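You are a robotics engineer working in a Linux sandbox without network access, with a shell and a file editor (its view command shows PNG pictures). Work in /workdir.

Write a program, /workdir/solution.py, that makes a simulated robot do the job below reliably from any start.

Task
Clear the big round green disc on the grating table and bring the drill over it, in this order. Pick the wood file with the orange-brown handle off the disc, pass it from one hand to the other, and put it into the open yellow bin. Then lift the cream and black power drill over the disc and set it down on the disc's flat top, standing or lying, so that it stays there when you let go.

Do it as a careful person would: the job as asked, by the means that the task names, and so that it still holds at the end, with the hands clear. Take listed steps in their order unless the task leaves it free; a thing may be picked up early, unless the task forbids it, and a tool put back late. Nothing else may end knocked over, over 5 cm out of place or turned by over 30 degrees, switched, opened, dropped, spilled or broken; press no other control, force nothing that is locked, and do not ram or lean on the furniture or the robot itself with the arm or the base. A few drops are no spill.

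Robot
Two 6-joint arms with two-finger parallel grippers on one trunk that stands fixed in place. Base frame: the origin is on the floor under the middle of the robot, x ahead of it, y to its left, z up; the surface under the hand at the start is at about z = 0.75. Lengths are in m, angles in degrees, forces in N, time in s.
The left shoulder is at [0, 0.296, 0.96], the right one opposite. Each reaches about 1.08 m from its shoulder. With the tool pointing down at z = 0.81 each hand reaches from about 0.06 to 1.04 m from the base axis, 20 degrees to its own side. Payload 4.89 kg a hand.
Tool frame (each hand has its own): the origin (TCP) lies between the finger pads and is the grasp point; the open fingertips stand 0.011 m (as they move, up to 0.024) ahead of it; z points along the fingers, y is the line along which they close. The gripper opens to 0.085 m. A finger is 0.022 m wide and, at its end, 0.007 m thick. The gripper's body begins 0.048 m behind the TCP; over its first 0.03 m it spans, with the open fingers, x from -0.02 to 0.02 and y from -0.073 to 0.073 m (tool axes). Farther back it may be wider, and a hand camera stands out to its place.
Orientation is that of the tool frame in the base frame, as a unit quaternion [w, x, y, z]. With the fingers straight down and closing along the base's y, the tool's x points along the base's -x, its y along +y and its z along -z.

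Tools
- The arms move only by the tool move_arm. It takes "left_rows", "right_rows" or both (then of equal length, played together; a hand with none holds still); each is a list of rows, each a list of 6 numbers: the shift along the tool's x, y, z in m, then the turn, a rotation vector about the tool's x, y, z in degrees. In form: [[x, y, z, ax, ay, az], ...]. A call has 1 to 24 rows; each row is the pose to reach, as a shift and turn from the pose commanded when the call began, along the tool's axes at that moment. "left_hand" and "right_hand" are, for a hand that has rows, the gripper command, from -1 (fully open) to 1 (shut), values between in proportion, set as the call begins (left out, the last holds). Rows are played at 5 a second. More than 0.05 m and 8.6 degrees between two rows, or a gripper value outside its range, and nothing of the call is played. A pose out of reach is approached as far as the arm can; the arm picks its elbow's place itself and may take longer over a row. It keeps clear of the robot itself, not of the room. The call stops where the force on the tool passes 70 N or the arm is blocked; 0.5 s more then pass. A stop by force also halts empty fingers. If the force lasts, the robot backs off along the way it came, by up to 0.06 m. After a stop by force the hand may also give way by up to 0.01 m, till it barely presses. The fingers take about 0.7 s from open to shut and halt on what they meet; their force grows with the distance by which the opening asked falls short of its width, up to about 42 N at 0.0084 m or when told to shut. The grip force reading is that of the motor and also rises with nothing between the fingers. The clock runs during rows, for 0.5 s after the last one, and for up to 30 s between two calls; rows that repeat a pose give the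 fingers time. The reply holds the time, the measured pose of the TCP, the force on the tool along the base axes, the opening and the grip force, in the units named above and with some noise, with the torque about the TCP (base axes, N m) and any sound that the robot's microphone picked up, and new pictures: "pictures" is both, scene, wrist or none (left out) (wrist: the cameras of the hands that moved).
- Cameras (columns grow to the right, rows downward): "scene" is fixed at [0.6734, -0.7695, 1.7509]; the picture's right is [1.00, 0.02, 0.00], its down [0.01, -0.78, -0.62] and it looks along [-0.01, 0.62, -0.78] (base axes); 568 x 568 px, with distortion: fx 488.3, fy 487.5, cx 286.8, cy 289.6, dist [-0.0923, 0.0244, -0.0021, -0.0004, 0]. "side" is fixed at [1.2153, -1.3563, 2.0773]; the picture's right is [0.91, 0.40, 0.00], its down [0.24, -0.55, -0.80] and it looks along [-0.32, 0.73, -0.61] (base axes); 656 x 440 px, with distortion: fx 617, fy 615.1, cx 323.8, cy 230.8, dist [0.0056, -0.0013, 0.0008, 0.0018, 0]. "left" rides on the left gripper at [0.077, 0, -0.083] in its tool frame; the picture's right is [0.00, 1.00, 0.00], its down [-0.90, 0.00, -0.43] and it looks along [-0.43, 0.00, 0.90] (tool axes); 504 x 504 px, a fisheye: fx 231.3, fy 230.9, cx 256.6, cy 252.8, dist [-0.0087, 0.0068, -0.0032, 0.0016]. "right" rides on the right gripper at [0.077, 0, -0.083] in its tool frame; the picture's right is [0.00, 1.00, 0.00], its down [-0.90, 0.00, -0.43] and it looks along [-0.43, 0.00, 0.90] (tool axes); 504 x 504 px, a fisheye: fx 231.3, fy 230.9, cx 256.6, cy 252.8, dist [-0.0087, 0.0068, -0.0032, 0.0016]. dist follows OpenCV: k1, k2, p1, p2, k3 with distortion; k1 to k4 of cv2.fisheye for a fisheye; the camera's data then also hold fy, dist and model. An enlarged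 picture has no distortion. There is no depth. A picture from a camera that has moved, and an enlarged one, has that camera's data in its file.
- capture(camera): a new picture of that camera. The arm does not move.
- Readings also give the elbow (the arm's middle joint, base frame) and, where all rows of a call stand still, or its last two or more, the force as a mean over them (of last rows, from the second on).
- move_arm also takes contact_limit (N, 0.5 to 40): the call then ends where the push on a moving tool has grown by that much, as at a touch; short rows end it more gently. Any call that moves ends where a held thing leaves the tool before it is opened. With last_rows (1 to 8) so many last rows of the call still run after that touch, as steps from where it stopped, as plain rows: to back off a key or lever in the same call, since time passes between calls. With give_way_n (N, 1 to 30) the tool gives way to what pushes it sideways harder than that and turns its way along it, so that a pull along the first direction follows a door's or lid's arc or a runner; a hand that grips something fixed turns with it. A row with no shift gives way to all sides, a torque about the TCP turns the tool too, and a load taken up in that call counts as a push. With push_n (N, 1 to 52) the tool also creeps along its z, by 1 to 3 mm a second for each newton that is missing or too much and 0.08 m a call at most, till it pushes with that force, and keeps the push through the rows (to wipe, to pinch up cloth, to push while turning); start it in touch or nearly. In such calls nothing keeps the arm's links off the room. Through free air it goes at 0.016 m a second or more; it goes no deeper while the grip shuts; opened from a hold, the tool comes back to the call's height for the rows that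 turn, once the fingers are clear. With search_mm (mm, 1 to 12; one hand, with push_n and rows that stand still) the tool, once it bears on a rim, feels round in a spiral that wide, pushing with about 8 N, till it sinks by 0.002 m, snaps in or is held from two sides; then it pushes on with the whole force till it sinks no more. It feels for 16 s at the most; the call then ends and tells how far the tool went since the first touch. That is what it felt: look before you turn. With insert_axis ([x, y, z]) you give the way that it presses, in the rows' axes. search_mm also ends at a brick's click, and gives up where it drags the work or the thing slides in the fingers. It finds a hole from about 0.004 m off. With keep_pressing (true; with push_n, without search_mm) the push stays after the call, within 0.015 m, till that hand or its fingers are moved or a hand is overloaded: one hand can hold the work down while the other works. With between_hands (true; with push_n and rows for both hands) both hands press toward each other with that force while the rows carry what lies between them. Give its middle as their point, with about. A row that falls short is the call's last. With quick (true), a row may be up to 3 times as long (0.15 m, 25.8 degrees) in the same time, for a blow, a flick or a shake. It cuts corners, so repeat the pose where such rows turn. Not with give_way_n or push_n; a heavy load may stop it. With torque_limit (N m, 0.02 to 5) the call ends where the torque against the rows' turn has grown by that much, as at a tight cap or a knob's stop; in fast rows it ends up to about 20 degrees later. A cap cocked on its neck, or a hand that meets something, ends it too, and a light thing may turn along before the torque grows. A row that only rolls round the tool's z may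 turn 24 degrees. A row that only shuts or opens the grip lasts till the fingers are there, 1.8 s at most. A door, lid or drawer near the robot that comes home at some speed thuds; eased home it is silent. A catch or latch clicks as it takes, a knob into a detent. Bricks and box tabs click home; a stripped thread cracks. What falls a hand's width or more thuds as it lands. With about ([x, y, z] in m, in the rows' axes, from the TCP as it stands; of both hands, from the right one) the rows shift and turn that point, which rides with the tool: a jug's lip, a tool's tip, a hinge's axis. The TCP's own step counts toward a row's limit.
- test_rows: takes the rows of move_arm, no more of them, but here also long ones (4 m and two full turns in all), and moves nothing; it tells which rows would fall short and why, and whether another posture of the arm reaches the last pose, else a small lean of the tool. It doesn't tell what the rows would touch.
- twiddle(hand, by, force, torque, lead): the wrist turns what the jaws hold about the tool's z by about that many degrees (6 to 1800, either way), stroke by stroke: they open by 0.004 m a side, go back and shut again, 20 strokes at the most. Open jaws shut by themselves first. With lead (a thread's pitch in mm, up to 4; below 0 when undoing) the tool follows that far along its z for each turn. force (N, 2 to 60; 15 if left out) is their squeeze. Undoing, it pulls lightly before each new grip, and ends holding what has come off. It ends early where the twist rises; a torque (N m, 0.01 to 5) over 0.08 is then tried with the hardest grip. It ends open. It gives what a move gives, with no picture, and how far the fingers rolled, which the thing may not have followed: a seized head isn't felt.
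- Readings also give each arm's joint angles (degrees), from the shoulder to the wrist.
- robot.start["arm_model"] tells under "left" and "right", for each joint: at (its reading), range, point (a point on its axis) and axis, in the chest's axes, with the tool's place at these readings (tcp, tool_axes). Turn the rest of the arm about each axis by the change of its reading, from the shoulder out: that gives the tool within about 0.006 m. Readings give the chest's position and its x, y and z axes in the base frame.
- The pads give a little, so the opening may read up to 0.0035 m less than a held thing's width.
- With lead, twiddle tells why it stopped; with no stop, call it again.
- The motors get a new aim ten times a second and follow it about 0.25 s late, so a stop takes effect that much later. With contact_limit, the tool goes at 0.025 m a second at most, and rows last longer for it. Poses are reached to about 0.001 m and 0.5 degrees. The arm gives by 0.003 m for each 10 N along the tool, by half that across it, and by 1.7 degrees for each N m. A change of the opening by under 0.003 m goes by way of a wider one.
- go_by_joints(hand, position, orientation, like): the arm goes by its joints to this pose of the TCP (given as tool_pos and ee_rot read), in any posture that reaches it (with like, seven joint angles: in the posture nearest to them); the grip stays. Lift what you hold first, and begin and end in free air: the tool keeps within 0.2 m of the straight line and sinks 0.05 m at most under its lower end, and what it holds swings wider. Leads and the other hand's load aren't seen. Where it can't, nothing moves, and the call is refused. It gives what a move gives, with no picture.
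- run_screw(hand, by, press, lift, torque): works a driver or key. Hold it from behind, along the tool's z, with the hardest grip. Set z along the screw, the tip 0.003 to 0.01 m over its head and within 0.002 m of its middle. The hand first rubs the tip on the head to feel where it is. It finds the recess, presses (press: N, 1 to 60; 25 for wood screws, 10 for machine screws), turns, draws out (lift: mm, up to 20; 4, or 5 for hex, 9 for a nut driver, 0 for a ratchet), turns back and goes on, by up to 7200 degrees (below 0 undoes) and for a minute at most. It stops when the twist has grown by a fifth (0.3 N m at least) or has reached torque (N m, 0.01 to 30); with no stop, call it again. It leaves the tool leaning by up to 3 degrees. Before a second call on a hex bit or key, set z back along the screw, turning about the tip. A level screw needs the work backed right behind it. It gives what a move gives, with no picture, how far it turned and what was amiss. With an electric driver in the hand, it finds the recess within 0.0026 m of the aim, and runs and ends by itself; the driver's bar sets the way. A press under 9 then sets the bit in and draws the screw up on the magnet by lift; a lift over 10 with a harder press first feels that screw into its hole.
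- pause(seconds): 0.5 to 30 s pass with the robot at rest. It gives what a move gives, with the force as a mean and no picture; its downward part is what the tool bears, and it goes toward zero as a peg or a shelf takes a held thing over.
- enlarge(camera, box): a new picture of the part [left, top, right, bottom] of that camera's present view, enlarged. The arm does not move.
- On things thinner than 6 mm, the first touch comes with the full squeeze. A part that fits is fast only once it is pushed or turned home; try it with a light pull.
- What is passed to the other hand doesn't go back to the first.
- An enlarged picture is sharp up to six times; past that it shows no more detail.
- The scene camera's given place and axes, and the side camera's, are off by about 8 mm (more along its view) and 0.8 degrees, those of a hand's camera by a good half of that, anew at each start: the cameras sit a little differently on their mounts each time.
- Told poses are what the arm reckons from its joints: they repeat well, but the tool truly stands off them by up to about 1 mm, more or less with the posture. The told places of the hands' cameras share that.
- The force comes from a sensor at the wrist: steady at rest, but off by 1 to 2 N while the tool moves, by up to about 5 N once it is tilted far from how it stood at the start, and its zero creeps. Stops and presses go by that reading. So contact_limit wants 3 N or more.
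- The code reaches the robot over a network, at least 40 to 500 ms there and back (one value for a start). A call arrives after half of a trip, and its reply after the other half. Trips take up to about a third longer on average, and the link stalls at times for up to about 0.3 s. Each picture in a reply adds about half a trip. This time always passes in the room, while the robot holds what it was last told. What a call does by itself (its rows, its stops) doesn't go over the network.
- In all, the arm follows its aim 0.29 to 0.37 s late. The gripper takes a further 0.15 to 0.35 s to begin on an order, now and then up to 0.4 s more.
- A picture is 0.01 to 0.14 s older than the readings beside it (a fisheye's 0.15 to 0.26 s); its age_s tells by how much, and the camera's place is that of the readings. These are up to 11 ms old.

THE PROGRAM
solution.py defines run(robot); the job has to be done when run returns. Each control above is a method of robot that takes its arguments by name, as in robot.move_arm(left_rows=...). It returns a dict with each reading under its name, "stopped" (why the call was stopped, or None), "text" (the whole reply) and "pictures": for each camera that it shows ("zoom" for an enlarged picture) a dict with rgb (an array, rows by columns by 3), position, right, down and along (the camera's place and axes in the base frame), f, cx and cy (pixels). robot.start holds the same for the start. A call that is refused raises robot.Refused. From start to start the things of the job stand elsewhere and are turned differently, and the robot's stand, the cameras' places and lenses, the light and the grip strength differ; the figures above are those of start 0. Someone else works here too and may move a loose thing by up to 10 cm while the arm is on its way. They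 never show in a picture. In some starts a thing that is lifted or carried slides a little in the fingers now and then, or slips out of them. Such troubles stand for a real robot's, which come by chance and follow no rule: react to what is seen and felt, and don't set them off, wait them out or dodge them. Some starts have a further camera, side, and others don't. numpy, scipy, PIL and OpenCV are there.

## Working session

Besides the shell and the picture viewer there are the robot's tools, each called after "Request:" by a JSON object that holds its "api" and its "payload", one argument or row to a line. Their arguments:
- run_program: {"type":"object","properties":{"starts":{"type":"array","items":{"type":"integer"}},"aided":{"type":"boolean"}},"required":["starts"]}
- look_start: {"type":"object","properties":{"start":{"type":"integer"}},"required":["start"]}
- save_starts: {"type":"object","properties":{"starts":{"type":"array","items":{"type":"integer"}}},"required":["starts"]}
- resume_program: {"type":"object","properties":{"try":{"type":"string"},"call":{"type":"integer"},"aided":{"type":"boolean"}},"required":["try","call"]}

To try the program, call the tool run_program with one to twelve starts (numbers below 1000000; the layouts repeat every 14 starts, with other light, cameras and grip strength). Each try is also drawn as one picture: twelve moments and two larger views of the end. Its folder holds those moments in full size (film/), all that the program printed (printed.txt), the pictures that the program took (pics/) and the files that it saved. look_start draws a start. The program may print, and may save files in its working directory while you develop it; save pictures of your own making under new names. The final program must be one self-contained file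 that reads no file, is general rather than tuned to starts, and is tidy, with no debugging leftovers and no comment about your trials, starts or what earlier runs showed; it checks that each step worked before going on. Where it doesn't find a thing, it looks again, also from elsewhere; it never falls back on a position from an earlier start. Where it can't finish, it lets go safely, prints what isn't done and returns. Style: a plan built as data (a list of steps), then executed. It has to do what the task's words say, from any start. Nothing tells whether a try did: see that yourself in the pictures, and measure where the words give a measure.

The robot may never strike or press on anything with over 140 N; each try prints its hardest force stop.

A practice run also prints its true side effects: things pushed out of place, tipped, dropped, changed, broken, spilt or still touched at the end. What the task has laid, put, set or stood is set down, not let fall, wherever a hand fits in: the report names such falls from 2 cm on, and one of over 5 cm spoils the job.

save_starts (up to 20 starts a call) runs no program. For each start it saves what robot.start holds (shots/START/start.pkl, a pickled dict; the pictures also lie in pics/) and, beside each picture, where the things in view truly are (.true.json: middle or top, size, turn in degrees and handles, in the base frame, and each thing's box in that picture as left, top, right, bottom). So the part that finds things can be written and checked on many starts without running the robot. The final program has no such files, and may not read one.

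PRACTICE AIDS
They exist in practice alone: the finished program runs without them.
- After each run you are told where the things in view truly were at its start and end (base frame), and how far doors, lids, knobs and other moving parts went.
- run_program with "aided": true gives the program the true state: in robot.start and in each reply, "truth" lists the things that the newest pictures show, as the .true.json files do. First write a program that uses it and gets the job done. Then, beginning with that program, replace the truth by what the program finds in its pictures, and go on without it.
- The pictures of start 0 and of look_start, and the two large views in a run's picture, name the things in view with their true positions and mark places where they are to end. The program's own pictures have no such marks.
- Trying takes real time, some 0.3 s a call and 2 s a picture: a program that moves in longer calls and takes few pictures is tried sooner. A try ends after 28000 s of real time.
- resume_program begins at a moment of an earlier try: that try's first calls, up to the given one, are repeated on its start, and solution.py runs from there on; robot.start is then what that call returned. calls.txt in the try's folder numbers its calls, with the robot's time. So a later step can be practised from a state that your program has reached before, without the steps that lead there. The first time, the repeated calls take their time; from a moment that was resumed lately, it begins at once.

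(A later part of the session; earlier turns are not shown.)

View /workdir/dev/m1.png

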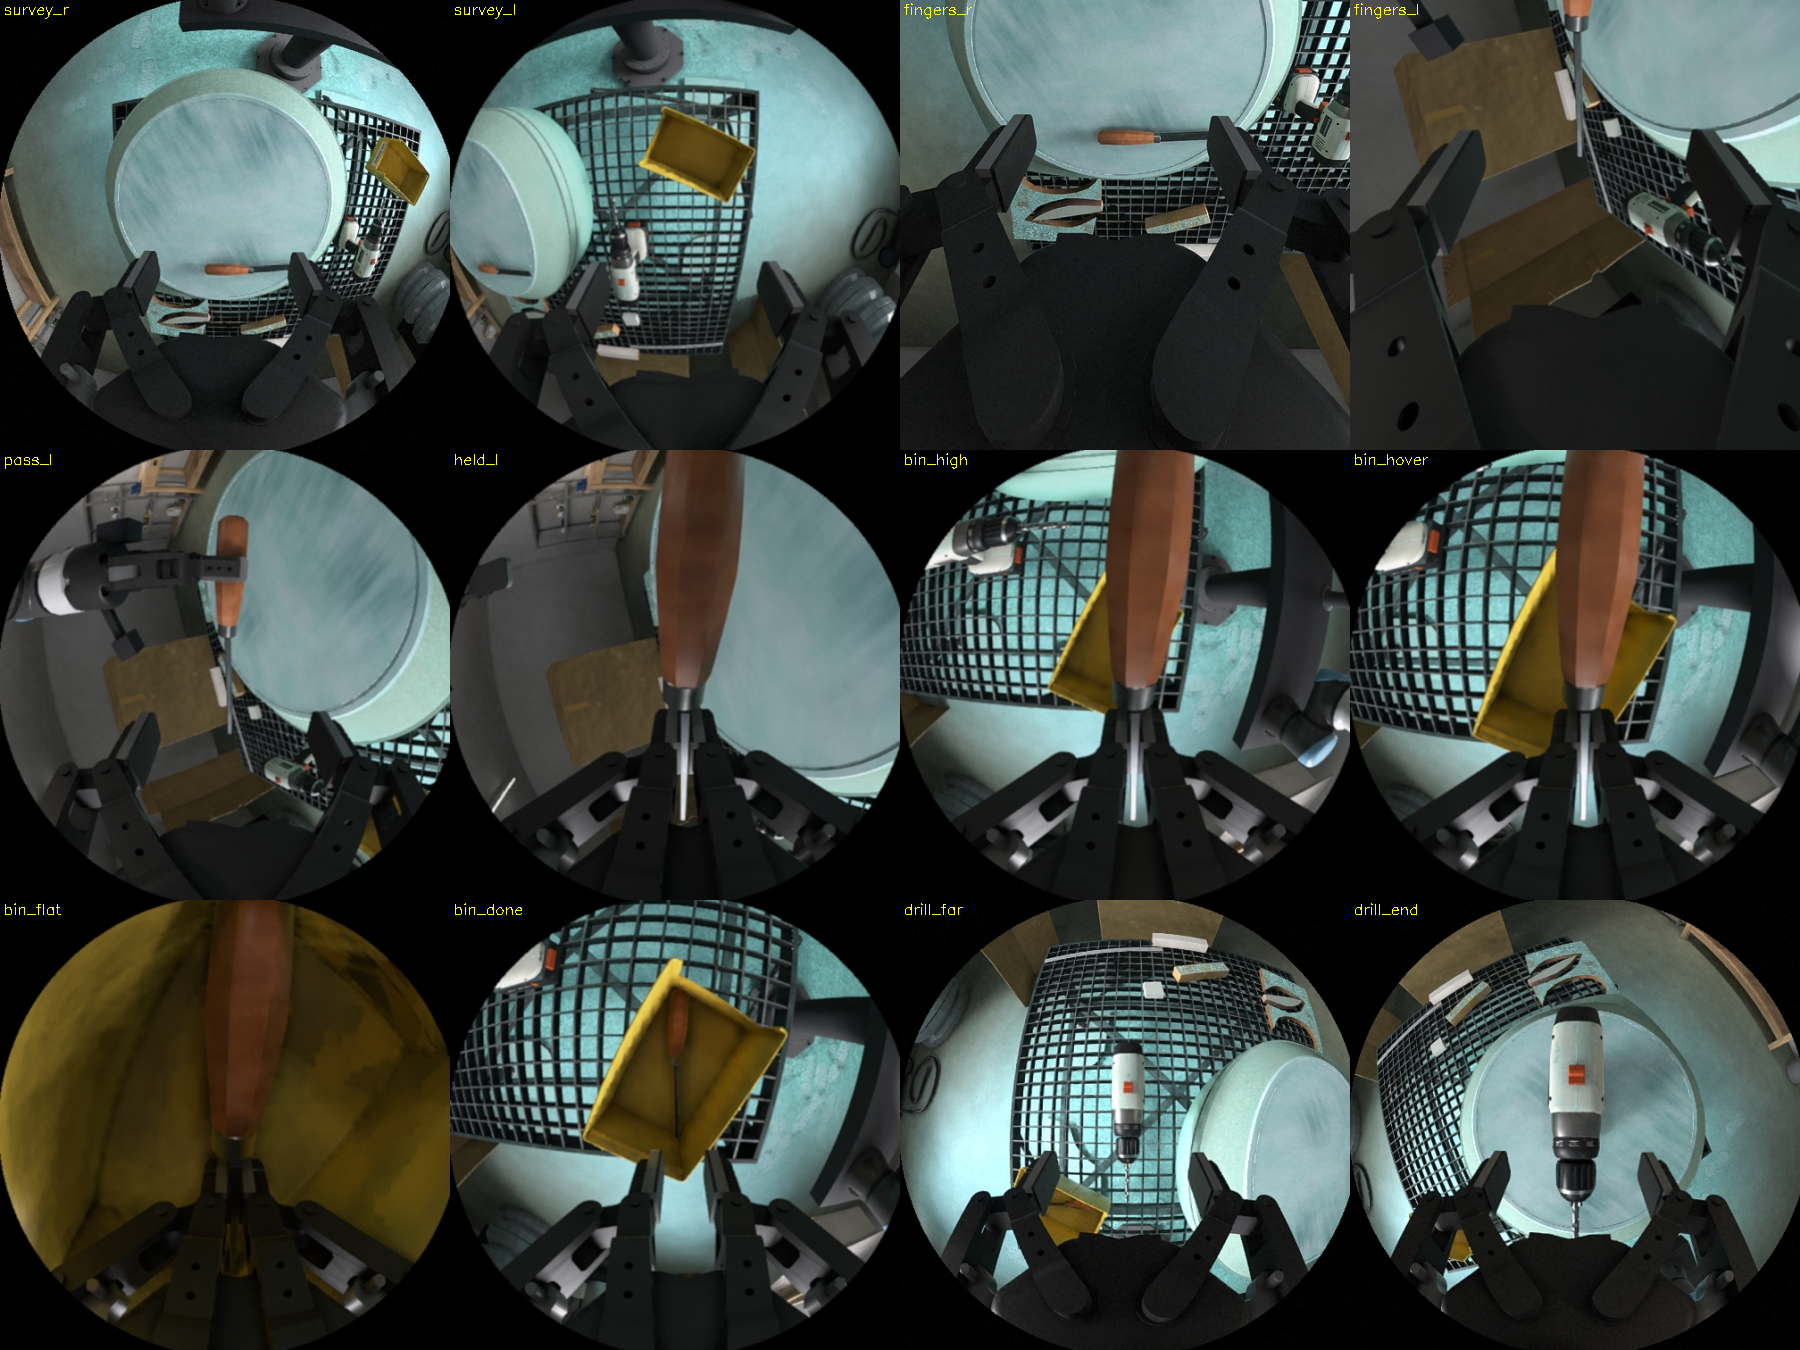

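Request:
{"api": "run_program", "payload": {
  "starts": [2,3,4,5,6,7,8,9,10,11,12,13],
  "aided": true
}}

```text
start 2: the program ran to its end; ended at 134 s after 68 calls; force stops 0; side effects: none; picture: runs/007_start2/film.png
truly, at the start (base frame, m): wood file middle [0.575, -0.309, 1.012], turned 70.0 degrees; parts bin middle [0.578, 0.063, 0.812], turned 64.0 degrees; power drill middle [0.888, 0.058, 0.888], turned 180.0 degrees; green disc top top [0.714, -0.406, 0.997], turned 0.0 degrees; round green disc middle [0.715, -0.406, 0.888], turned 0.0 degrees
truly, at the end (base frame, m): wood file middle [0.58, 0.067, 0.767], turned 120.0 degrees; parts bin middle [0.577, 0.06, 0.812], turned 62.0 degrees; power drill middle [0.749, -0.406, 1.136], turned 152.0 degrees; green disc top top [0.714, -0.406, 0.997], turned 0.0 degrees; drill torque collar middle [0.672, -0.365, 1.195], turned to 240.0 degrees (shut 0.0, open 240.0); drill chuck middle [0.639, -0.347, 1.195], turned to -0.0 degrees (shut 0.0, open 360.0); drill speed switch middle [0.735, -0.398, 1.229], slid to 0.0 (shut 0.0, open 0.012); drill direction switch middle [0.738, -0.405, 1.163], slid to 0.005 (shut -0.005, open 0.005); battery release button middle [0.68, -0.369, 1.034], turned to -0.0 degrees (shut 0.0, open 12.0); drill battery middle [0.733, -0.397, 1.023], turned 152.0 degrees; round green disc middle [0.715, -0.406, 0.888], turned 0.0 degrees
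truly, parts that move: drill chuck turns from 0 (shut) to 360 (open) degrees: 0 at the start, 0 to 0 on the way, -0 at the end; drill torque collar turns from 0 (shut) to 240 (open) degrees: 240 at the start, 240 to 240 on the way, 240 at the end; drill speed switch slides from 0 (shut) to 12 (open) mm: 0 at the start, 0 to 0 on the way, 0 at the end; drill trigger slides from 0 (shut) to 9 (open) mm: -0 at the start, -0 to -0 on the way, -0 at the end; drill direction switch slides from -5 (shut) to 5 (open) mm: 5 at the start, 5 to 5 on the way, 5 at the end; battery release button turns from 0 (shut) to 12 (open) degrees: -0 at the start, -0 to -0 on the way, -0 at the end

start 3: the program ran to its end; ended at 26 s after 19 calls; force stops 0; side effects: wood file was dropped, not set down; wood file was let fall 7 cm into its place; picture: runs/007_start3/film.png
truly, at the start (base frame, m): wood file middle [0.625, -0.285, 1.012], turned 75.0 degrees; parts bin middle [0.845, 0.272, 0.812], turned 111.0 degrees; power drill middle [0.888, 0.058, 0.888], turned 180.0 degrees; green disc top top [0.714, -0.406, 0.997], turned 0.0 degrees
truly, at the end (base frame, m): wood file middle [0.613, -0.294, 1.012], turned 80.0 degrees; parts bin middle [0.845, 0.272, 0.812], turned 111.0 degrees; power drill middle [0.888, 0.058, 0.888], turned 180.0 degrees; green disc top top [0.714, -0.406, 0.997], turned 0.0 degrees; round green disc middle [0.715, -0.406, 0.888], turned 0.0 degrees; wooden pad middle [0.688, -0.474, 0.765], turned 0.0 degrees; drill chuck middle [0.763, 0.058, 0.948], turned to 0.0 degrees (shut 0.0, open 360.0); drill torque collar middle [0.801, 0.058, 0.948], turned to 240.0 degrees (shut 0.0, open 240.0); drill speed switch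 middle [0.872, 0.058, 0.982], slid to 0.0 (shut 0.0, open 0.012)
truly, parts that move: drill chuck turns from 0 (shut) to 360 (open) degrees: 0 at the start, 0 to 0 on the way, 0 at the end; drill torque collar turns from 0 (shut) to 240 (open) degrees: 240 at the start, 240 to 240 on the way, 240 at the end; drill speed switch slides from 0 (shut) to 12 (open) mm: 0 at the start, 0 to 0 on the way, 0 at the end
STOPPED present 22.8 right [0.6065, -0.3552, 1.1026] F [0.4, 0.5, 0.0] T [-0.05, 0.05, 0.0] w 0.0 27.3
ENDED present

start 4: the program ran to its end; ended at 115 s after 69 calls; force stops 0; side effects: none; picture: runs/007_start4/film.png
truly, at the start (base frame, m): wood file middle [0.638, -0.351, 1.012], turned 172.0 degrees; parts bin middle [0.564, 0.249, 0.812], turned -175.0 degrees; power drill middle [0.888, 0.058, 0.888], turned 180.0 degrees; green disc top top [0.714, -0.406, 0.997], turned 0.0 degrees
truly, at the end (base frame, m): wood file middle [0.567, 0.249, 0.767], turned -51.0 degrees; parts bin middle [0.561, 0.249, 0.812], turned -174.0 degrees; power drill middle [0.747, -0.404, 1.136], turned 152.0 degrees; green disc top top [0.714, -0.406, 0.997], turned 0.0 degrees; drill torque collar middle [0.669, -0.364, 1.195], turned to 240.0 degrees (shut 0.0, open 240.0); drill chuck middle [0.636, -0.346, 1.195], turned to -0.0 degrees (shut 0.0, open 360.0); drill speed switch middle [0.732, -0.396, 1.229], slid to 0.0 (shut 0.0, open 0.012); drill direction switch middle [0.735, -0.404, 1.163], slid to 0.005 (shut -0.005, open 0.005); drill trigger middle [0.719, -0.389, 1.145], slid to -0.0 (shut 0.0, open 0.009); battery release button middle [0.678, -0.368, 1.034], turned to -0.0 degrees (shut 0.0, open 12.0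); drill battery middle [0.731, -0.396, 1.023], turned 152.0 degrees; round green disc middle [0.715, -0.406, 0.888], turned 0.0 degrees
truly, parts that move: drill chuck turns from 0 (shut) to 360 (open) degrees: 0 at the start, 0 to 0 on the way, -0 at the end; drill torque collar turns from 0 (shut) to 240 (open) degrees: 240 at the start, 240 to 240 on the way, 240 at the end; drill speed switch slides from 0 (shut) to 12 (open) mm: 0 at the start, 0 to 0 on the way, 0 at the end; drill direction switch slides from -5 (shut) to 5 (open) mm: 5 at the start, 5 to 5 on the way, 5 at the end; drill trigger slides from 0 (shut) to 9 (open) mm: -0 at the start, -0 to -0 on the way, -0 at the end; battery release button turns from 0 (shut) to 12 (open) degrees: -0 at the start, -0 to -0 on the way, -0 at the end

start 5: the program ran to its end; ended at 117 s after 69 calls; force stops 0; side effects: none; picture: runs/007_start5/film.png
truly, at the start (base frame, m): wood file middle [0.701, -0.372, 1.012], turned 141.0 degrees; parts bin middle [0.738, 0.128, 0.812], turned -16.0 degrees; power drill middle [0.938, 0.108, 0.888], turned 180.0 degrees; green disc top top [0.764, -0.356, 0.997], turned 0.0 degrees; drill chuck middle [0.813, 0.108, 0.948], turned to 0.0 degrees (shut 0.0, open 360.0)
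truly, at the end (base frame, m): wood file middle [0.714, 0.156, 0.818], turned 90.0 degrees; parts bin middle [0.738, 0.128, 0.812], turned -16.0 degrees; power drill middle [0.8, -0.354, 1.136], turned 152.0 degrees; green disc top top [0.764, -0.356, 0.997], turned 0.0 degrees; drill chuck middle [0.69, -0.296, 1.195], turned to -0.0 degrees (shut 0.0, open 360.0); drill torque collar middle [0.724, -0.313, 1.195], turned to 240.0 degrees (shut 0.0, open 240.0); drill speed switch middle [0.786, -0.347, 1.229], slid to 0.0 (shut 0.0, open 0.012); drill direction switch middle [0.789, -0.354, 1.163], slid to 0.005 (shut -0.005, open 0.005); drill trigger middle [0.773, -0.34, 1.145], slid to -0.0 (shut 0.0, open 0.009); drill battery middle [0.784, -0.346, 1.023], turned 152.0 degrees; round green disc middle [0.765, -0.356, 0.888], turned 0.0 degrees
truly, parts that move: drill chuck turns from 0 (shut) to 360 (open) degrees: 0 at the start, 0 to 0 on the way, -0 at the end; drill torque collar turns from 0 (shut) to 240 (open) degrees: 240 at the start, 240 to 240 on the way, 240 at the end; drill speed switch slides from 0 (shut) to 12 (open) mm: 0 at the start, 0 to 0 on the way, 0 at the end; drill direction switch slides from -5 (shut) to 5 (open) mm: 5 at the start, 5 to 5 on the way, 5 at the end; drill trigger slides from 0 (shut) to 9 (open) mm: -0 at the start, -0 to -0 on the way, -0 at the end; battery release button turns from 0 (shut) to 12 (open) degrees: -0 at the start, -0 to -0 on the way, -0 at the end

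start 6: the program ran to its end; ended at 132 s after 70 calls; force stops 0; side effects: none; picture: runs/007_start6/film.png
truly, at the start (base frame, m): wood file middle [0.814, -0.579, 1.012], turned -97.0 degrees; parts bin middle [0.744, 0.23, 0.812], turned 159.0 degrees; power drill middle [0.938, 0.008, 0.888], turned 180.0 degrees; green disc top top [0.764, -0.456, 0.997], turned 0.0 degrees
truly, at the end (base frame, m): wood file middle [0.747, 0.23, 0.767], turned -77.0 degrees; parts bin middle [0.741, 0.232, 0.812], turned 160.0 degrees; power drill middle [0.798, -0.455, 1.136], turned 152.0 degrees; green disc top top [0.764, -0.456, 0.997], turned 0.0 degrees; drill torque collar middle [0.721, -0.414, 1.195], turned to 240.0 degrees (shut 0.0, open 240.0); drill chuck middle [0.688, -0.396, 1.195], turned to 0.0 degrees (shut 0.0, open 360.0); drill speed switch middle [0.784, -0.448, 1.229], slid to 0.0 (shut 0.0, open 0.012); drill direction switch middle [0.787, -0.455, 1.163], slid to 0.005 (shut -0.005, open 0.005); drill trigger middle [0.77, -0.44, 1.145], slid to -0.0 (shut 0.0, open 0.009); battery release button middle [0.729, -0.419, 1.034], turned to -0.0 degrees (shut 0.0, open 12.0); drill battery middle [0.782, -0.447, 1.023], turned 152.0 degrees; round green disc middle [0.765, -0.456, 0.888], turned 0.0 degrees
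truly, parts that move: drill chuck turns from 0 (shut) to 360 (open) degrees: 0 at the start, 0 to 0 on the way, 0 at the end; drill torque collar turns from 0 (shut) to 240 (open) degrees: 240 at the start, 240 to 240 on the way, 240 at the end; drill speed switch slides from 0 (shut) to 12 (open) mm: 0 at the start, 0 to 0 on the way, 0 at the end; drill trigger slides from 0 (shut) to 9 (open) mm: -0 at the start, -0 to -0 on the way, -0 at the end; drill direction switch slides from -5 (shut) to 5 (open) mm: 5 at the start, 5 to 5 on the way, 5 at the end; battery release button turns from 0 (shut) to 12 (open) degrees: -0 at the start, -0 to -0 on the way, -0 at the end

start 7: the program ran to its end; ended at 133 s after 68 calls; force stops 0; side effects: none; picture: runs/007_start7/film.png
truly, at the start (base frame, m): wood file middle [0.85, -0.334, 1.012], turned 83.0 degrees; parts bin middle [0.69, 0.39, 0.812], turned -120.0 degrees; power drill middle [0.938, 0.108, 0.888], turned 180.0 degrees; green disc top top [0.764, -0.356, 0.997], turned 0.0 degrees
truly, at the end (base frame, m): wood file middle [0.692, 0.39, 0.767], turned -4.0 degrees; parts bin middle [0.689, 0.39, 0.812], turned -120.0 degrees; power drill middle [0.799, -0.354, 1.136], turned 152.0 degrees; green disc top top [0.764, -0.356, 0.997], turned 0.0 degrees; drill torque collar middle [0.722, -0.313, 1.195], turned to 240.0 degrees (shut 0.0, open 240.0); drill chuck middle [0.688, -0.295, 1.195], turned to 0.0 degrees (shut 0.0, open 360.0); drill speed switch middle [0.785, -0.346, 1.229], slid to 0.0 (shut 0.0, open 0.012); drill direction switch middle [0.788, -0.353, 1.163], slid to 0.005 (shut -0.005, open 0.005); drill trigger middle [0.771, -0.339, 1.145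], slid to -0.0 (shut 0.0, open 0.009); battery release button middle [0.73, -0.317, 1.034], turned to -0.0 degrees (shut 0.0, open 12.0); drill battery middle [0.783, -0.345, 1.023], turned 152.0 degrees; round green disc middle [0.765, -0.356, 0.888], turned 0.0 degrees
truly, parts that move: drill chuck turns from 0 (shut) to 360 (open) degrees: 0 at the start, 0 to 0 on the way, 0 at the end; drill torque collar turns from 0 (shut) to 240 (open) degrees: 240 at the start, 240 to 240 on the way, 240 at the end; drill speed switch slides from 0 (shut) to 12 (open) mm: 0 at the start, 0 to 0 on the way, 0 at the end; drill trigger slides from 0 (shut) to 9 (open) mm: -0 at the start, -0 to -0 on the way, -0 at the end; drill direction switch slides from -5 (shut) to 5 (open) mm: 5 at the start, 5 to 5 on the way, 5 at the end; battery release button turns from 0 (shut) to 12 (open) degrees: -0 at the start, -0 to -0 on the way, -0 at the end

start 8: the program ran to its end; ended at 117 s after 70 calls; force stops 0; side effects: none; picture: runs/007_start8/film.png
truly, at the start (base frame, m): wood file middle [0.836, -0.489, 1.012], turned -159.0 degrees; parts bin middle [0.805, 0.214, 0.812], turned 120.0 degrees; power drill middle [0.938, 0.008, 0.888], turned 180.0 degrees; green disc top top [0.764, -0.456, 0.997], turned 0.0 degrees
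truly, at the end (base frame, m): wood file middle [0.807, 0.211, 0.767], turned -116.0 degrees; parts bin middle [0.804, 0.217, 0.812], turned 121.0 degrees; power drill middle [0.799, -0.453, 1.136], turned 152.0 degrees; green disc top top [0.764, -0.456, 0.997], turned 0.0 degrees; drill torque collar middle [0.722, -0.412, 1.195], turned to 240.0 degrees (shut 0.0, open 240.0); drill chuck middle [0.689, -0.395, 1.195], turned to -0.0 degrees (shut 0.0, open 360.0); drill speed switch middle [0.785, -0.445, 1.229], slid to 0.0 (shut 0.0, open 0.012); drill direction switch middle [0.788, -0.453, 1.163], slid to 0.005 (shut -0.005, open 0.005); drill trigger middle [0.772, -0.438, 1.145], slid to -0.0 (shut 0.0, open 0.009); battery release button middle [0.731, -0.417, 1.034], turned to -0.0 degrees (shut 0.0, open 12.0); drill battery middle [0.783, -0.445, 1.023], turned 152.0 degrees; round green disc middle [0.765, -0.456, 0.888], turned 0.0 degrees
truly, parts that move: drill chuck turns from 0 (shut) to 360 (open) degrees: 0 at the start, 0 to 0 on the way, -0 at the end; drill torque collar turns from 0 (shut) to 240 (open) degrees: 240 at the start, 240 to 240 on the way, 240 at the end; drill speed switch slides from 0 (shut) to 12 (open) mm: 0 at the start, 0 to 0 on the way, 0 at the end; drill trigger slides from 0 (shut) to 9 (open) mm: -0 at the start, -0 to -0 on the way, -0 at the end; drill direction switch slides from -5 (shut) to 5 (open) mm: 5 at the start, 5 to 5 on the way, 5 at the end; battery release button turns from 0 (shut) to 12 (open) degrees: -0 at the start, -0 to -0 on the way, -0 at the end

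start 9: the program ran to its end; ended at 114 s after 68 calls; force stops 0; side effects: none; picture: runs/007_start9/film.png
truly, at the start (base frame, m): wood file middle [0.799, -0.48, 1.012], turned -3.0 degrees; parts bin middle [0.569, 0.338, 0.812], turned -86.0 degrees; power drill middle [0.888, 0.058, 0.888], turned 180.0 degrees; green disc top top [0.714, -0.406, 0.997], turned 0.0 degrees; drill chuck middle [0.763, 0.058, 0.948], turned to 0.0 degrees (shut 0.0, open 360.0); drill torque collar middle [0.801, 0.058, 0.948], turned to 240.0 degrees (shut 0.0, open 240.0)
truly, at the end (base frame, m): wood file middle [0.572, 0.339, 0.767], turned 30.0 degrees; parts bin middle [0.569, 0.338, 0.812], turned -86.0 degrees; power drill middle [0.749, -0.406, 1.136], turned 152.0 degrees; green disc top top [0.714, -0.406, 0.997], turned 0.0 degrees; drill torque collar middle [0.672, -0.365, 1.195], turned to 240.0 degrees (shut 0.0, open 240.0); drill chuck middle [0.639, -0.347, 1.195], turned to -0.0 degrees (shut 0.0, open 360.0); drill speed switch middle [0.734, -0.399, 1.229], slid to 0.0 (shut 0.0, open 0.012); drill direction switch middle [0.737, -0.406, 1.163], slid to 0.005 (shut -0.005, open 0.005); drill trigger middle [0.721, -0.391, 1.145], slid to -0.0 (shut 0.0, open 0.009); battery release button middle [0.68, -0.369, 1.034], turned to -0.0 degrees (shut 0.0, open 12.0); drill battery middle [0.733, -0.398, 1.023], turned 152.0 degrees; round green disc middle [0.715, -0.406, 0.888], turned 0.0 degrees
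truly, parts that move: drill chuck turns from 0 (shut) to 360 (open) degrees: 0 at the start, 0 to 0 on the way, -0 at the end; drill torque collar turns from 0 (shut) to 240 (open) degrees: 240 at the start, 240 to 240 on the way, 240 at the end; drill speed switch slides from 0 (shut) to 12 (open) mm: 0 at the start, 0 to 0 on the way, 0 at the end; drill direction switch slides from -5 (shut) to 5 (open) mm: 5 at the start, 5 to 5 on the way, 5 at the end; battery release button turns from 0 (shut) to 12 (open) degrees: -0 at the start, -0 to -0 on the way, -0 at the end; drill trigger slides from 0 (shut) to 9 (open) mm: -0 at the start, -0 to -0 on the way, -0 at the end

start 10: the program ran to its end; ended at 125 s after 69 calls; force stops 0; side effects: none; picture: runs/007_start10/film.png
truly, at the start (base frame, m): wood file middle [0.614, -0.538, 1.011], turned -156.0 degrees; parts bin middle [0.519, 0.191, 0.812], turned -133.0 degrees; power drill middle [0.888, 0.058, 0.888], turned 180.0 degrees; green disc top top [0.714, -0.406, 0.997], turned 0.0 degrees
truly, at the end (base frame, m): wood file middle [0.522, 0.193, 0.767], turned -8.0 degrees; parts bin middle [0.517, 0.189, 0.812], turned -132.0 degrees; power drill middle [0.748, -0.405, 1.136], turned 152.0 degrees; green disc top top [0.714, -0.406, 0.997], turned 0.0 degrees; drill torque collar middle [0.672, -0.365, 1.195], turned to 240.0 degrees (shut 0.0, open 240.0); drill chuck middle [0.638, -0.347, 1.195], turned to 0.0 degrees (shut 0.0, open 360.0); drill speed switch middle [0.734, -0.398, 1.229], slid to 0.0 (shut 0.0, open 0.012); drill direction switch middle [0.737, -0.405, 1.163], slid to 0.005 (shut -0.005, open 0.005); drill trigger middle [0.721,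 -0.391, 1.145], slid to -0.0 (shut 0.0, open 0.009); battery release button middle [0.68, -0.369, 1.034], turned to -0.0 degrees (shut 0.0, open 12.0); drill battery middle [0.733, -0.397, 1.023], turned 152.0 degrees; round green disc middle [0.715, -0.406, 0.888], turned 0.0 degrees
truly, parts that move: drill chuck turns from 0 (shut) to 360 (open) degrees: 0 at the start, 0 to 0 on the way, 0 at the end; drill torque collar turns from 0 (shut) to 240 (open) degrees: 240 at the start, 240 to 240 on the way, 240 at the end; drill speed switch slides from 0 (shut) to 12 (open) mm: 0 at the start, 0 to 0 on the way, 0 at the end; drill direction switch slides from -5 (shut) to 5 (open) mm: 5 at the start, 5 to 5 on the way, 5 at the end; drill trigger slides from 0 (shut) to 9 (open) mm: -0 at the start, -0 to -0 on the way, -0 at the end; battery release button turns from 0 (shut) to 12 (open) degrees: -0 at the start, -0 to -0 on the way, -0 at the end

start 11: the program ran to its end; ended at 113 s after 69 calls; force stops 0; side effects: none; picture: runs/007_start11/film.png
truly, at the start (base frame, m): wood file middle [0.742, -0.276, 1.012], turned -137.0 degrees; parts bin middle [0.649, 0.353, 0.812], turned 105.0 degrees; power drill middle [0.888, 0.058, 0.888], turned 180.0 degrees; green disc top top [0.714, -0.406, 0.997], turned 0.0 degrees; drill chuck middle [0.763, 0.058, 0.948], turned to 0.0 degrees (shut 0.0, open 360.0)
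truly, at the end (base frame, m): wood file middle [0.65, 0.35, 0.767], turned -131.0 degrees; parts bin middle [0.649, 0.356, 0.812], turned 106.0 degrees; power drill middle [0.71, -0.399, 1.136], turned 155.0 degrees; green disc top top [0.714, -0.406, 0.997], turned 0.0 degrees; drill speed switch middle [0.696, -0.392, 1.229], slid to 0.0 (shut 0.0, open 0.012); drill torque collar middle [0.631, -0.362, 1.195], turned to 240.0 degrees (shut 0.0, open 240.0); drill chuck middle [0.597, -0.346, 1.195], turned to 0.0 degrees (shut 0.0, open 360.0); drill direction switch middle [0.699, -0.399, 1.163], slid to 0.005 (shut -0.005, open 0.005); drill trigger middle [0.682, -0.386, 1.145], slid to -0.0 (shut 0.0, open 0.009); battery release button middle [0.64, -0.366, 1.034], turned to -0.0 degrees (shut 0.0, open 12.0); drill battery middle [0.694, -0.391, 1.023], turned 155.0 degrees
truly, parts that move: drill chuck turns from 0 (shut) to 360 (open) degrees: 0 at the start, 0 to 0 on the way, 0 at the end; drill torque collar turns from 0 (shut) to 240 (open) degrees: 240 at the start, 240 to 240 on the way, 240 at the end; drill speed switch slides from 0 (shut) to 12 (open) mm: 0 at the start, 0 to 0 on the way, 0 at the end; drill direction switch slides from -5 (shut) to 5 (open) mm: 5 at the start, 5 to 5 on the way, 5 at the end; drill trigger slides from 0 (shut) to 9 (open) mm: -0 at the start, -0 to -0 on the way, -0 at the end; battery release button turns from 0 (shut) to 12 (open) degrees: -0 at the start, -0 to -0 on the way, -0 at the end

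start 12: the program ran to its end; ended at 48 s after 36 calls; force stops 0; side effects: none; picture: runs/007_start12/film.png
truly, at the start (base frame, m): wood file middle [0.657, -0.297, 1.012], turned 97.0 degrees; parts bin middle [0.652, 0.221, 0.812], turned -43.0 degrees; power drill middle [0.888, 0.058, 0.888], turned 180.0 degrees; green disc top top [0.714, -0.406, 0.997], turned 0.0 degrees
truly, at the end (base frame, m): wood file middle [0.655, 0.223, 0.769], turned 73.0 degrees; parts bin middle [0.652, 0.222, 0.812], turned -43.0 degrees; power drill middle [0.888, 0.058, 0.888], turned 180.0 degrees; green disc top top [0.714, -0.406, 0.997], turned 0.0 degrees; drill chuck middle [0.763, 0.058, 0.948], turned to 0.0 degrees (shut 0.0, open 360.0); drill torque collar middle [0.801, 0.058, 0.948], turned to 240.0 degrees (shut 0.0, open 240.0); drill speed switch middle [0.872, 0.058, 0.982], slid to 0.0 (shut 0.0, open 0.012); drill trigger middle [0.857, 0.058, 0.897], slid to -0.0 (shut 0.0, open 0.009); drill direction switch middle [0.878, 0.053, 0.915], slid to 0.005 (shut -0.005, open 0.005); battery release button middle [0.81, 0.058, 0.787], turned to -0.0 degrees (shut 0.0, open 12.0); drill battery middle [0.87, 0.058, 0.776], turned 180.0 degrees; round green disc middle [0.715, -0.406, 0.888], turned 0.0 degrees
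truly, parts that move: drill chuck turns from 0 (shut) to 360 (open) degrees: 0 at the start, 0 to 0 on the way, 0 at the end; drill torque collar turns from 0 (shut) to 240 (open) degrees: 240 at the start, 240 to 240 on the way, 240 at the end; drill speed switch slides from 0 (shut) to 12 (open) mm: 0 at the start, 0 to 0 on the way, 0 at the end; drill trigger slides from 0 (shut) to 9 (open) mm: -0 at the start, -0 to -0 on the way, -0 at the end; drill direction switch slides from -5 (shut) to 5 (open) mm: 5 at the start, 5 to 5 on the way, 5 at the end; battery release button turns from 0 (shut) to 12 (open) degrees: -0 at the start, -0 to -0 on the way, -0 at the end
STOPPED hover 45.7 left [0.6482, 0.2068, 0.9919] F [-0.7, -0.5, -0.1] T [0.06, -0.1, 0.04] w 0.0 28.4
ENDED hover

start 13: the program ran to its end; ended at 143 s after 70 calls; force stops 0; side effects: none; picture: runs/007_start13/film.png
truly, at the start (base frame, m): wood file middle [0.758, -0.288, 1.012], turned 175.0 degrees; parts bin middle [0.795, 0.375, 0.812], turned 63.0 degrees; power drill middle [0.888, 0.158, 0.888], turned 180.0 degrees; green disc top top [0.714, -0.306, 0.997], turned 0.0 degrees; drill chuck middle [0.763, 0.158, 0.948], turned to 0.0 degrees (shut 0.0, open 360.0); drill torque collar middle [0.801, 0.158, 0.948], turned to 240.0 degrees (shut 0.0, open 240.0)
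truly, at the end (base frame, m): wood file middle [0.795, 0.38, 0.767], turned 127.0 degrees; parts bin middle [0.795, 0.375, 0.812], turned 63.0 degrees; power drill middle [0.749, -0.306, 1.136], turned 152.0 degrees; green disc top top [0.714, -0.306, 0.997], turned 0.0 degrees; drill torque collar middle [0.672, -0.264, 1.195], turned to 240.0 degrees (shut 0.0, open 240.0); drill chuck middle [0.639, -0.247, 1.195], turned to -0.0 degrees (shut 0.0, open 360.0); drill speed switch middle [0.734, -0.298, 1.229], slid to 0.0 (shut 0.0, open 0.012); drill direction switch middle [0.737, -0.305, 1.163], slid to 0.005 (shut -0.005, open 0.005); drill trigger middle [0.721, -0.291, 1.145], slid to -0.0 (shut 0.0, open 0.009); battery release button middle [0.68, -0.269, 1.034], turned to -0.0 degrees (shut 0.0, open 12.0); drill battery middle [0.733, -0.297, 1.023], turned 152.0 degrees; round green disc middle [0.715, -0.306, 0.888], turned 0.0 degrees
truly, parts that move: drill chuck turns from 0 (shut) to 360 (open) degrees: 0 at the start, 0 to 0 on the way, -0 at the end; drill torque collar turns from 0 (shut) to 240 (open) degrees: 240 at the start, 240 to 240 on the way, 240 at the end; drill speed switch slides from 0 (shut) to 12 (open) mm: 0 at the start, 0 to 0 on the way, 0 at the end; drill direction switch slides from -5 (shut) to 5 (open) mm: 5 at the start, 5 to 5 on the way, 5 at the end; drill trigger slides from 0 (shut) to 9 (open) mm: -0 at the start, -0 to -0 on the way, -0 at the end; battery release button turns from 0 (shut) to 12 (open) degrees: -0 at the start, -0 to -0 on the way, -0 at the end
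```

```bash
cd /workdir/runs; for i in 3 5 11 12; do echo "== $i"; grep -v "^grasp\|^hand\|^bin (" 007_start$i/log.txt | sed "s/'size': \[[^]]*\], //g; s/'handles.*\]\]//g; s/the commanded pose now.*//" | cut -c1-210; done; echo; for i in 2 4 6 7 8 9 10 13; do echo "== $i" $(grep "^shut" 007_start$i/log.txt | awk '{print $NF}') $(grep -c '>>' 007_start$i/log.txt) $(grep 'dslide drill_over\|slide hover' 007_start$i/log.txt); done
```

```text
== 3
   >> 15.9 ["stopped in row 11 (right hand): the force on the tool changed by as much as was asked; 
shut 19.6 right [0.6069, -0.3552, 1.0227] F [0.3, 0.6, 0.1] T [-0.07, 0.03, -0.01] w 0.0293 35.9
  slide lift [-0.0116 -0.0091  0.0746] 0.0188
   >> 22.8 ['stopped in row 1 (right hand): the held thing left the tool; the commanded pose is now the measured one']
STOPPED present 22.8 right [0.6065, -0.3552, 1.1026] F [0.4, 0.5, 0.0] T [-0.05, 0.05, 0.0] w 0.0 27.3
[('wood file', [0.613, -0.294, 1.012], 80.0, 67), ('power drill', [0.888, 0.058, 0.888], 180.0, 180)]
ENDED present
== 5
   >> 12.9 ["stopped in row 10 (right hand): the force on the tool changed by as much as was asked; 
shut 16.4 right [0.757, -0.4176, 1.023] F [-0.9, 0.4, -0.1] T [-0.09, -0.09, 0.01] w 0.0292 41.6
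  slide lift [ 0.0002 -0.     -0.0053] 0.0292
  slide present [-0.0001 -0.0003 -0.0054] 0.0292
shut 36.3 left [0.6574, -0.2748, 1.1434] F [-0.6, -2.7, 6.7] T [0.07, -0.5, -0.01] w 0.005 40.0
  low ease right -2.012626094564098 [ -6.0206  54.3375  -0.0126  31.5688  67.7754 -41.5121]
   >> 40.4 ['right hand out of reach, approached as far as the arm can: row 3 (row 3: joint 3 at its end (1 is at the shoulder); short by 0.009 m and 0.0 degrees)']
  slide passed [ 0.0002 -0.0001  0.0006] 0.0047
  low ease right -2.012626094564098 [ -5.485   54.1961  -0.0126  33.2679  68.549  -40.3276]
  slide carried [0.0005 0.0008 0.0019] 0.0047
  slide hover [0.0006 0.0015 0.0025] 0.0047
   >> 60.6 ["stopped in row 3 (left hand): the force on the tool changed by as much as was asked; 
in 60.6 left [0.7415, 0.1127, 0.9766] F [0.8, 0.4, 1.3] T [0.12, 0.11, -0.01] w 0.0047 39.0
  slide in [0.0013 0.001  0.0018] 0.0047
{'name': 'wood file', 'centre': [0.743, 0.097, 0.97], 'yaw': 108.0, 'tilt': 81, 'foot_top_z': [0.937, 1.003]} {'name': 'parts bin', 'centre': [0.738, 0.128, 0.812], 'yaw': -16.0, 'tilt': 0, 'foot_top_z': [0.75,
  low ease left -2.0001577007496394 [  9.7838  52.992   -0.0002  48.0203  80.5407 112.3413]
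{'name': 'wood file', 'centre': [0.738, 0.089, 0.951], 'yaw': 111.0, 'tilt': 82, 'foot_top_z': [0.868, 1.035]} {'name': 'parts bin', 'centre': [0.738, 0.128, 0.812], 'yaw': -16.0, 'tilt': 0, 'foot_top_z': [0.75
drill tilt 33 [0.8967 0.108  0.9508]
shut 92.1 right [0.8969, 0.1083, 0.9507] F [-1.2, 1.5, -0.7] T [-0.19, -0.15, -0.15] w 0.0583 41.1
  dslide drill_lift [ 0.0013 -0.0001 -0.0002] 180 0.0583
  dslide drill_high [ 0.0008  0.0001 -0.0008] 180 0.0583
  dslide drill_over [ 0.0003  0.0001 -0.0007] 180 0.0583
down 108.7 right [0.7643, -0.3351, 1.1981] F [-1.9, 1.8, -13.4] T [-0.22, 0.11, -0.09] w 0.0583 41.2
down 110.0 right [0.7638, -0.3352, 1.198] F [2.1, 1.4, -3.4] T [-0.3, 0.14, -0.04] w 0.0583 40.7
  dslide drill_down [-0.0005 -0.0006 -0.0008] 180 0.0583
{'name': 'power drill', 'centre': [0.8, -0.354, 1.136], 'yaw': 152.0, 'tilt': 180, 'foot_top_z': [1.044, 1.227], }
== 11
   >> 11.9 ["stopped in row 10 (right hand): the force on the tool changed by as much as was asked; 
shut 15.4 right [0.7953, -0.2264, 1.0228] F [0.1, 0.4, 0.2] T [-0.03, 0.01, -0.01] w 0.0291 38.6
  slide lift [-0.0004 -0.0008 -0.0057] 0.0291
  slide present [ 0.0006 -0.0008 -0.006 ] 0.0291
shut 34.7 left [0.6142, -0.32, 1.1425] F [3.5, -3.8, 4.8] T [0.06, -0.23, -0.56] w 0.0052 36.4
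  low ease right -1.996863975913513 [-10.8424  50.3907   0.0031  27.2632  70.1987 -45.7962]
   >> 38.6 ['right hand out of reach, approached as far as the arm can: row 5 (row 5: joint 3 at its end (1 is at the shoulder); short by 0.016 m and 0.0 degrees)']
  slide passed [ 0.0009  0.0016 -0.0005] 0.0047
  low ease right -1.996863975913513 [-10.6022  50.7624   0.0031  27.5235  70.1881 -45.4642]
  slide carried [0.0016 0.0013 0.0002] 0.0047
  slide hover [0.0019 0.0014 0.0014] 0.0047
in 57.4 left [0.6382, 0.3418, 0.8096] F [-0.1, -1.6, 0.1] T [0.09, 0.04, 0.01] w 0.0047 35.9
  slide in [0.0018 0.0017 0.0031] 0.0047
flat 61.2 left [0.6402, 0.3419, 0.7839] F [0.7, -1.1, 2.7] T [0.28, -0.29, -0.13] w 0.0047 36.8
{'name': 'wood file', 'centre': [0.652, 0.351, 0.774], 'yaw': -131.0, 'tilt': 87, 'foot_top_z': [0.752, 0.796]} {'name': 'parts bin', 'centre': [0.649, 0.356, 0.812], 'yaw': 106.0, 'tilt': 0, 'foot_top_z': [0.7
{'name': 'wood file', 'centre': [0.65, 0.35, 0.767], 'yaw': -131.0, 'tilt': 85, 'foot_top_z': [0.748, 0.786]} {'name': 'parts bin', 'centre': [0.649, 0.356, 0.812], 'yaw': 106.0, 'tilt': 0, 'foot_top_z': [0.75,
drill tilt 30 [0.8473 0.058  0.9518]
shut 92.2 right [0.8469, 0.0584, 0.9524] F [-1.1, 0.0, 1.6] T [-0.01, 0.01, 0.03] w 0.0585 38.9
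  dslide drill_lift [ 0.0005  0.0003 -0.001 ] 179 0.0585
  dslide drill_high [-0.0105  0.0032  0.0109] 175 0.058
  dslide drill_over [-0.0222  0.0036  0.0167] 168 0.0577
   >> 105.8 ["stopped in row 8 (right hand): the force on the tool changed by as much as was asked; 
down 105.8 right [0.7135, -0.3855, 1.2331] F [-1.2, -0.7, -10.7] T [0.09, 0.06, 0.03] w 0.0577 35.2
down 107.2 right [0.7137, -0.3852, 1.2332] F [-2.0, 0.1, -4.9] T [0.19, -0.13, 0.06] w 0.0577 35.2
  dslide drill_down [-0.0217  0.0039  0.0175] 168 0.0577
{'name': 'power drill', 'centre': [0.71, -0.399, 1.136], 'yaw': 155.0, 'tilt': 180, 'foot_top_z': [1.044, 1.227], }
== 12
   >> 13.1 ["stopped in row 10 (right hand): the force on the tool changed by as much as was asked; 
shut 16.4 right [0.6659, -0.3687, 1.0221] F [0.5, 0.2, 2.3] T [0.0, 0.05, -0.01] w 0.0293 41.7
  slide lift [ 0.0004 -0.0007 -0.0049] 0.0293
  slide present [-0.0001 -0.0009 -0.0055] 0.0293
shut 31.2 left [0.6473, -0.287, 1.142] F [2.7, -2.8, 3.6] T [0.09, 0.71, 0.32] w 0.0052 39.4
  slide passed [-0.     -0.0025 -0.0007] 0.0049
  slide carried [ 0.0001 -0.001   0.0021] 0.0049
   >> 45.7 ['heard: thud', 'stopped in row 7 (left hand): the held thing left the tool; the commanded pose is now the measured one']
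STOPPED hover 45.7 left [0.6482, 0.2068, 0.9919] F [-0.7, -0.5, -0.1] T [0.06, -0.1, 0.04] w 0.0 28.4
[('wood file', [0.655, 0.223, 0.769], 73.0, 58), ('power drill', [0.888, 0.058, 0.888], 180.0, 180)]
ENDED hover

== 2 36.2 34.2 35.5 2 slide hover [ 0.0003 -0.0009 0.0008] 0.0048 dslide drill_over [-0.0016 -0.0005 0.0032] 179 0.0589
== 4 22.8 20.7 22.8 2 slide hover [ 0.0002 0.0016 -0.0004] 0.0048 dslide drill_over [-0.0013 -0.0003 -0.0001] 179 0.0584
== 6 26.7 24.3 26.8 2 slide hover [ 0.0007 0.0013 -0.0012] 0.0049 dslide drill_over [-0. -0. -0.0002] 179 0.0583
== 7 20.3 19.7 20.3 2 slide hover [ 0.0008 -0.0023 -0.0003] 0.0048 dslide drill_over [-0.0009 0.0003 -0.0002] 179 0.0585
== 8 20.3 18.6 20.7 2 slide hover [-0.0005 0.0015 0.0007] 0.005 dslide drill_over [0.0004 0.0001 0.0002] 179 0.0584
== 9 37.2 34.7 36.9 1 slide hover [-0.001 -0.0018 -0.0014] 0.0047 dslide drill_over [0.0001 0.0001 0. ] 179 0.0585
== 10 32.0 29.4 31.3 2 slide hover [ 0. 0.0013 -0.0003] 0.0047 dslide drill_over [-0.0003 -0.0004 -0.0005] 180 0.0583
== 13 26.9 24.5 26.6 3 slide hover [-0.0013 0.001 0.0018] 0.0048 dslide drill_over [-0.0006 0.0005 -0.0001] 179 0.0585
```

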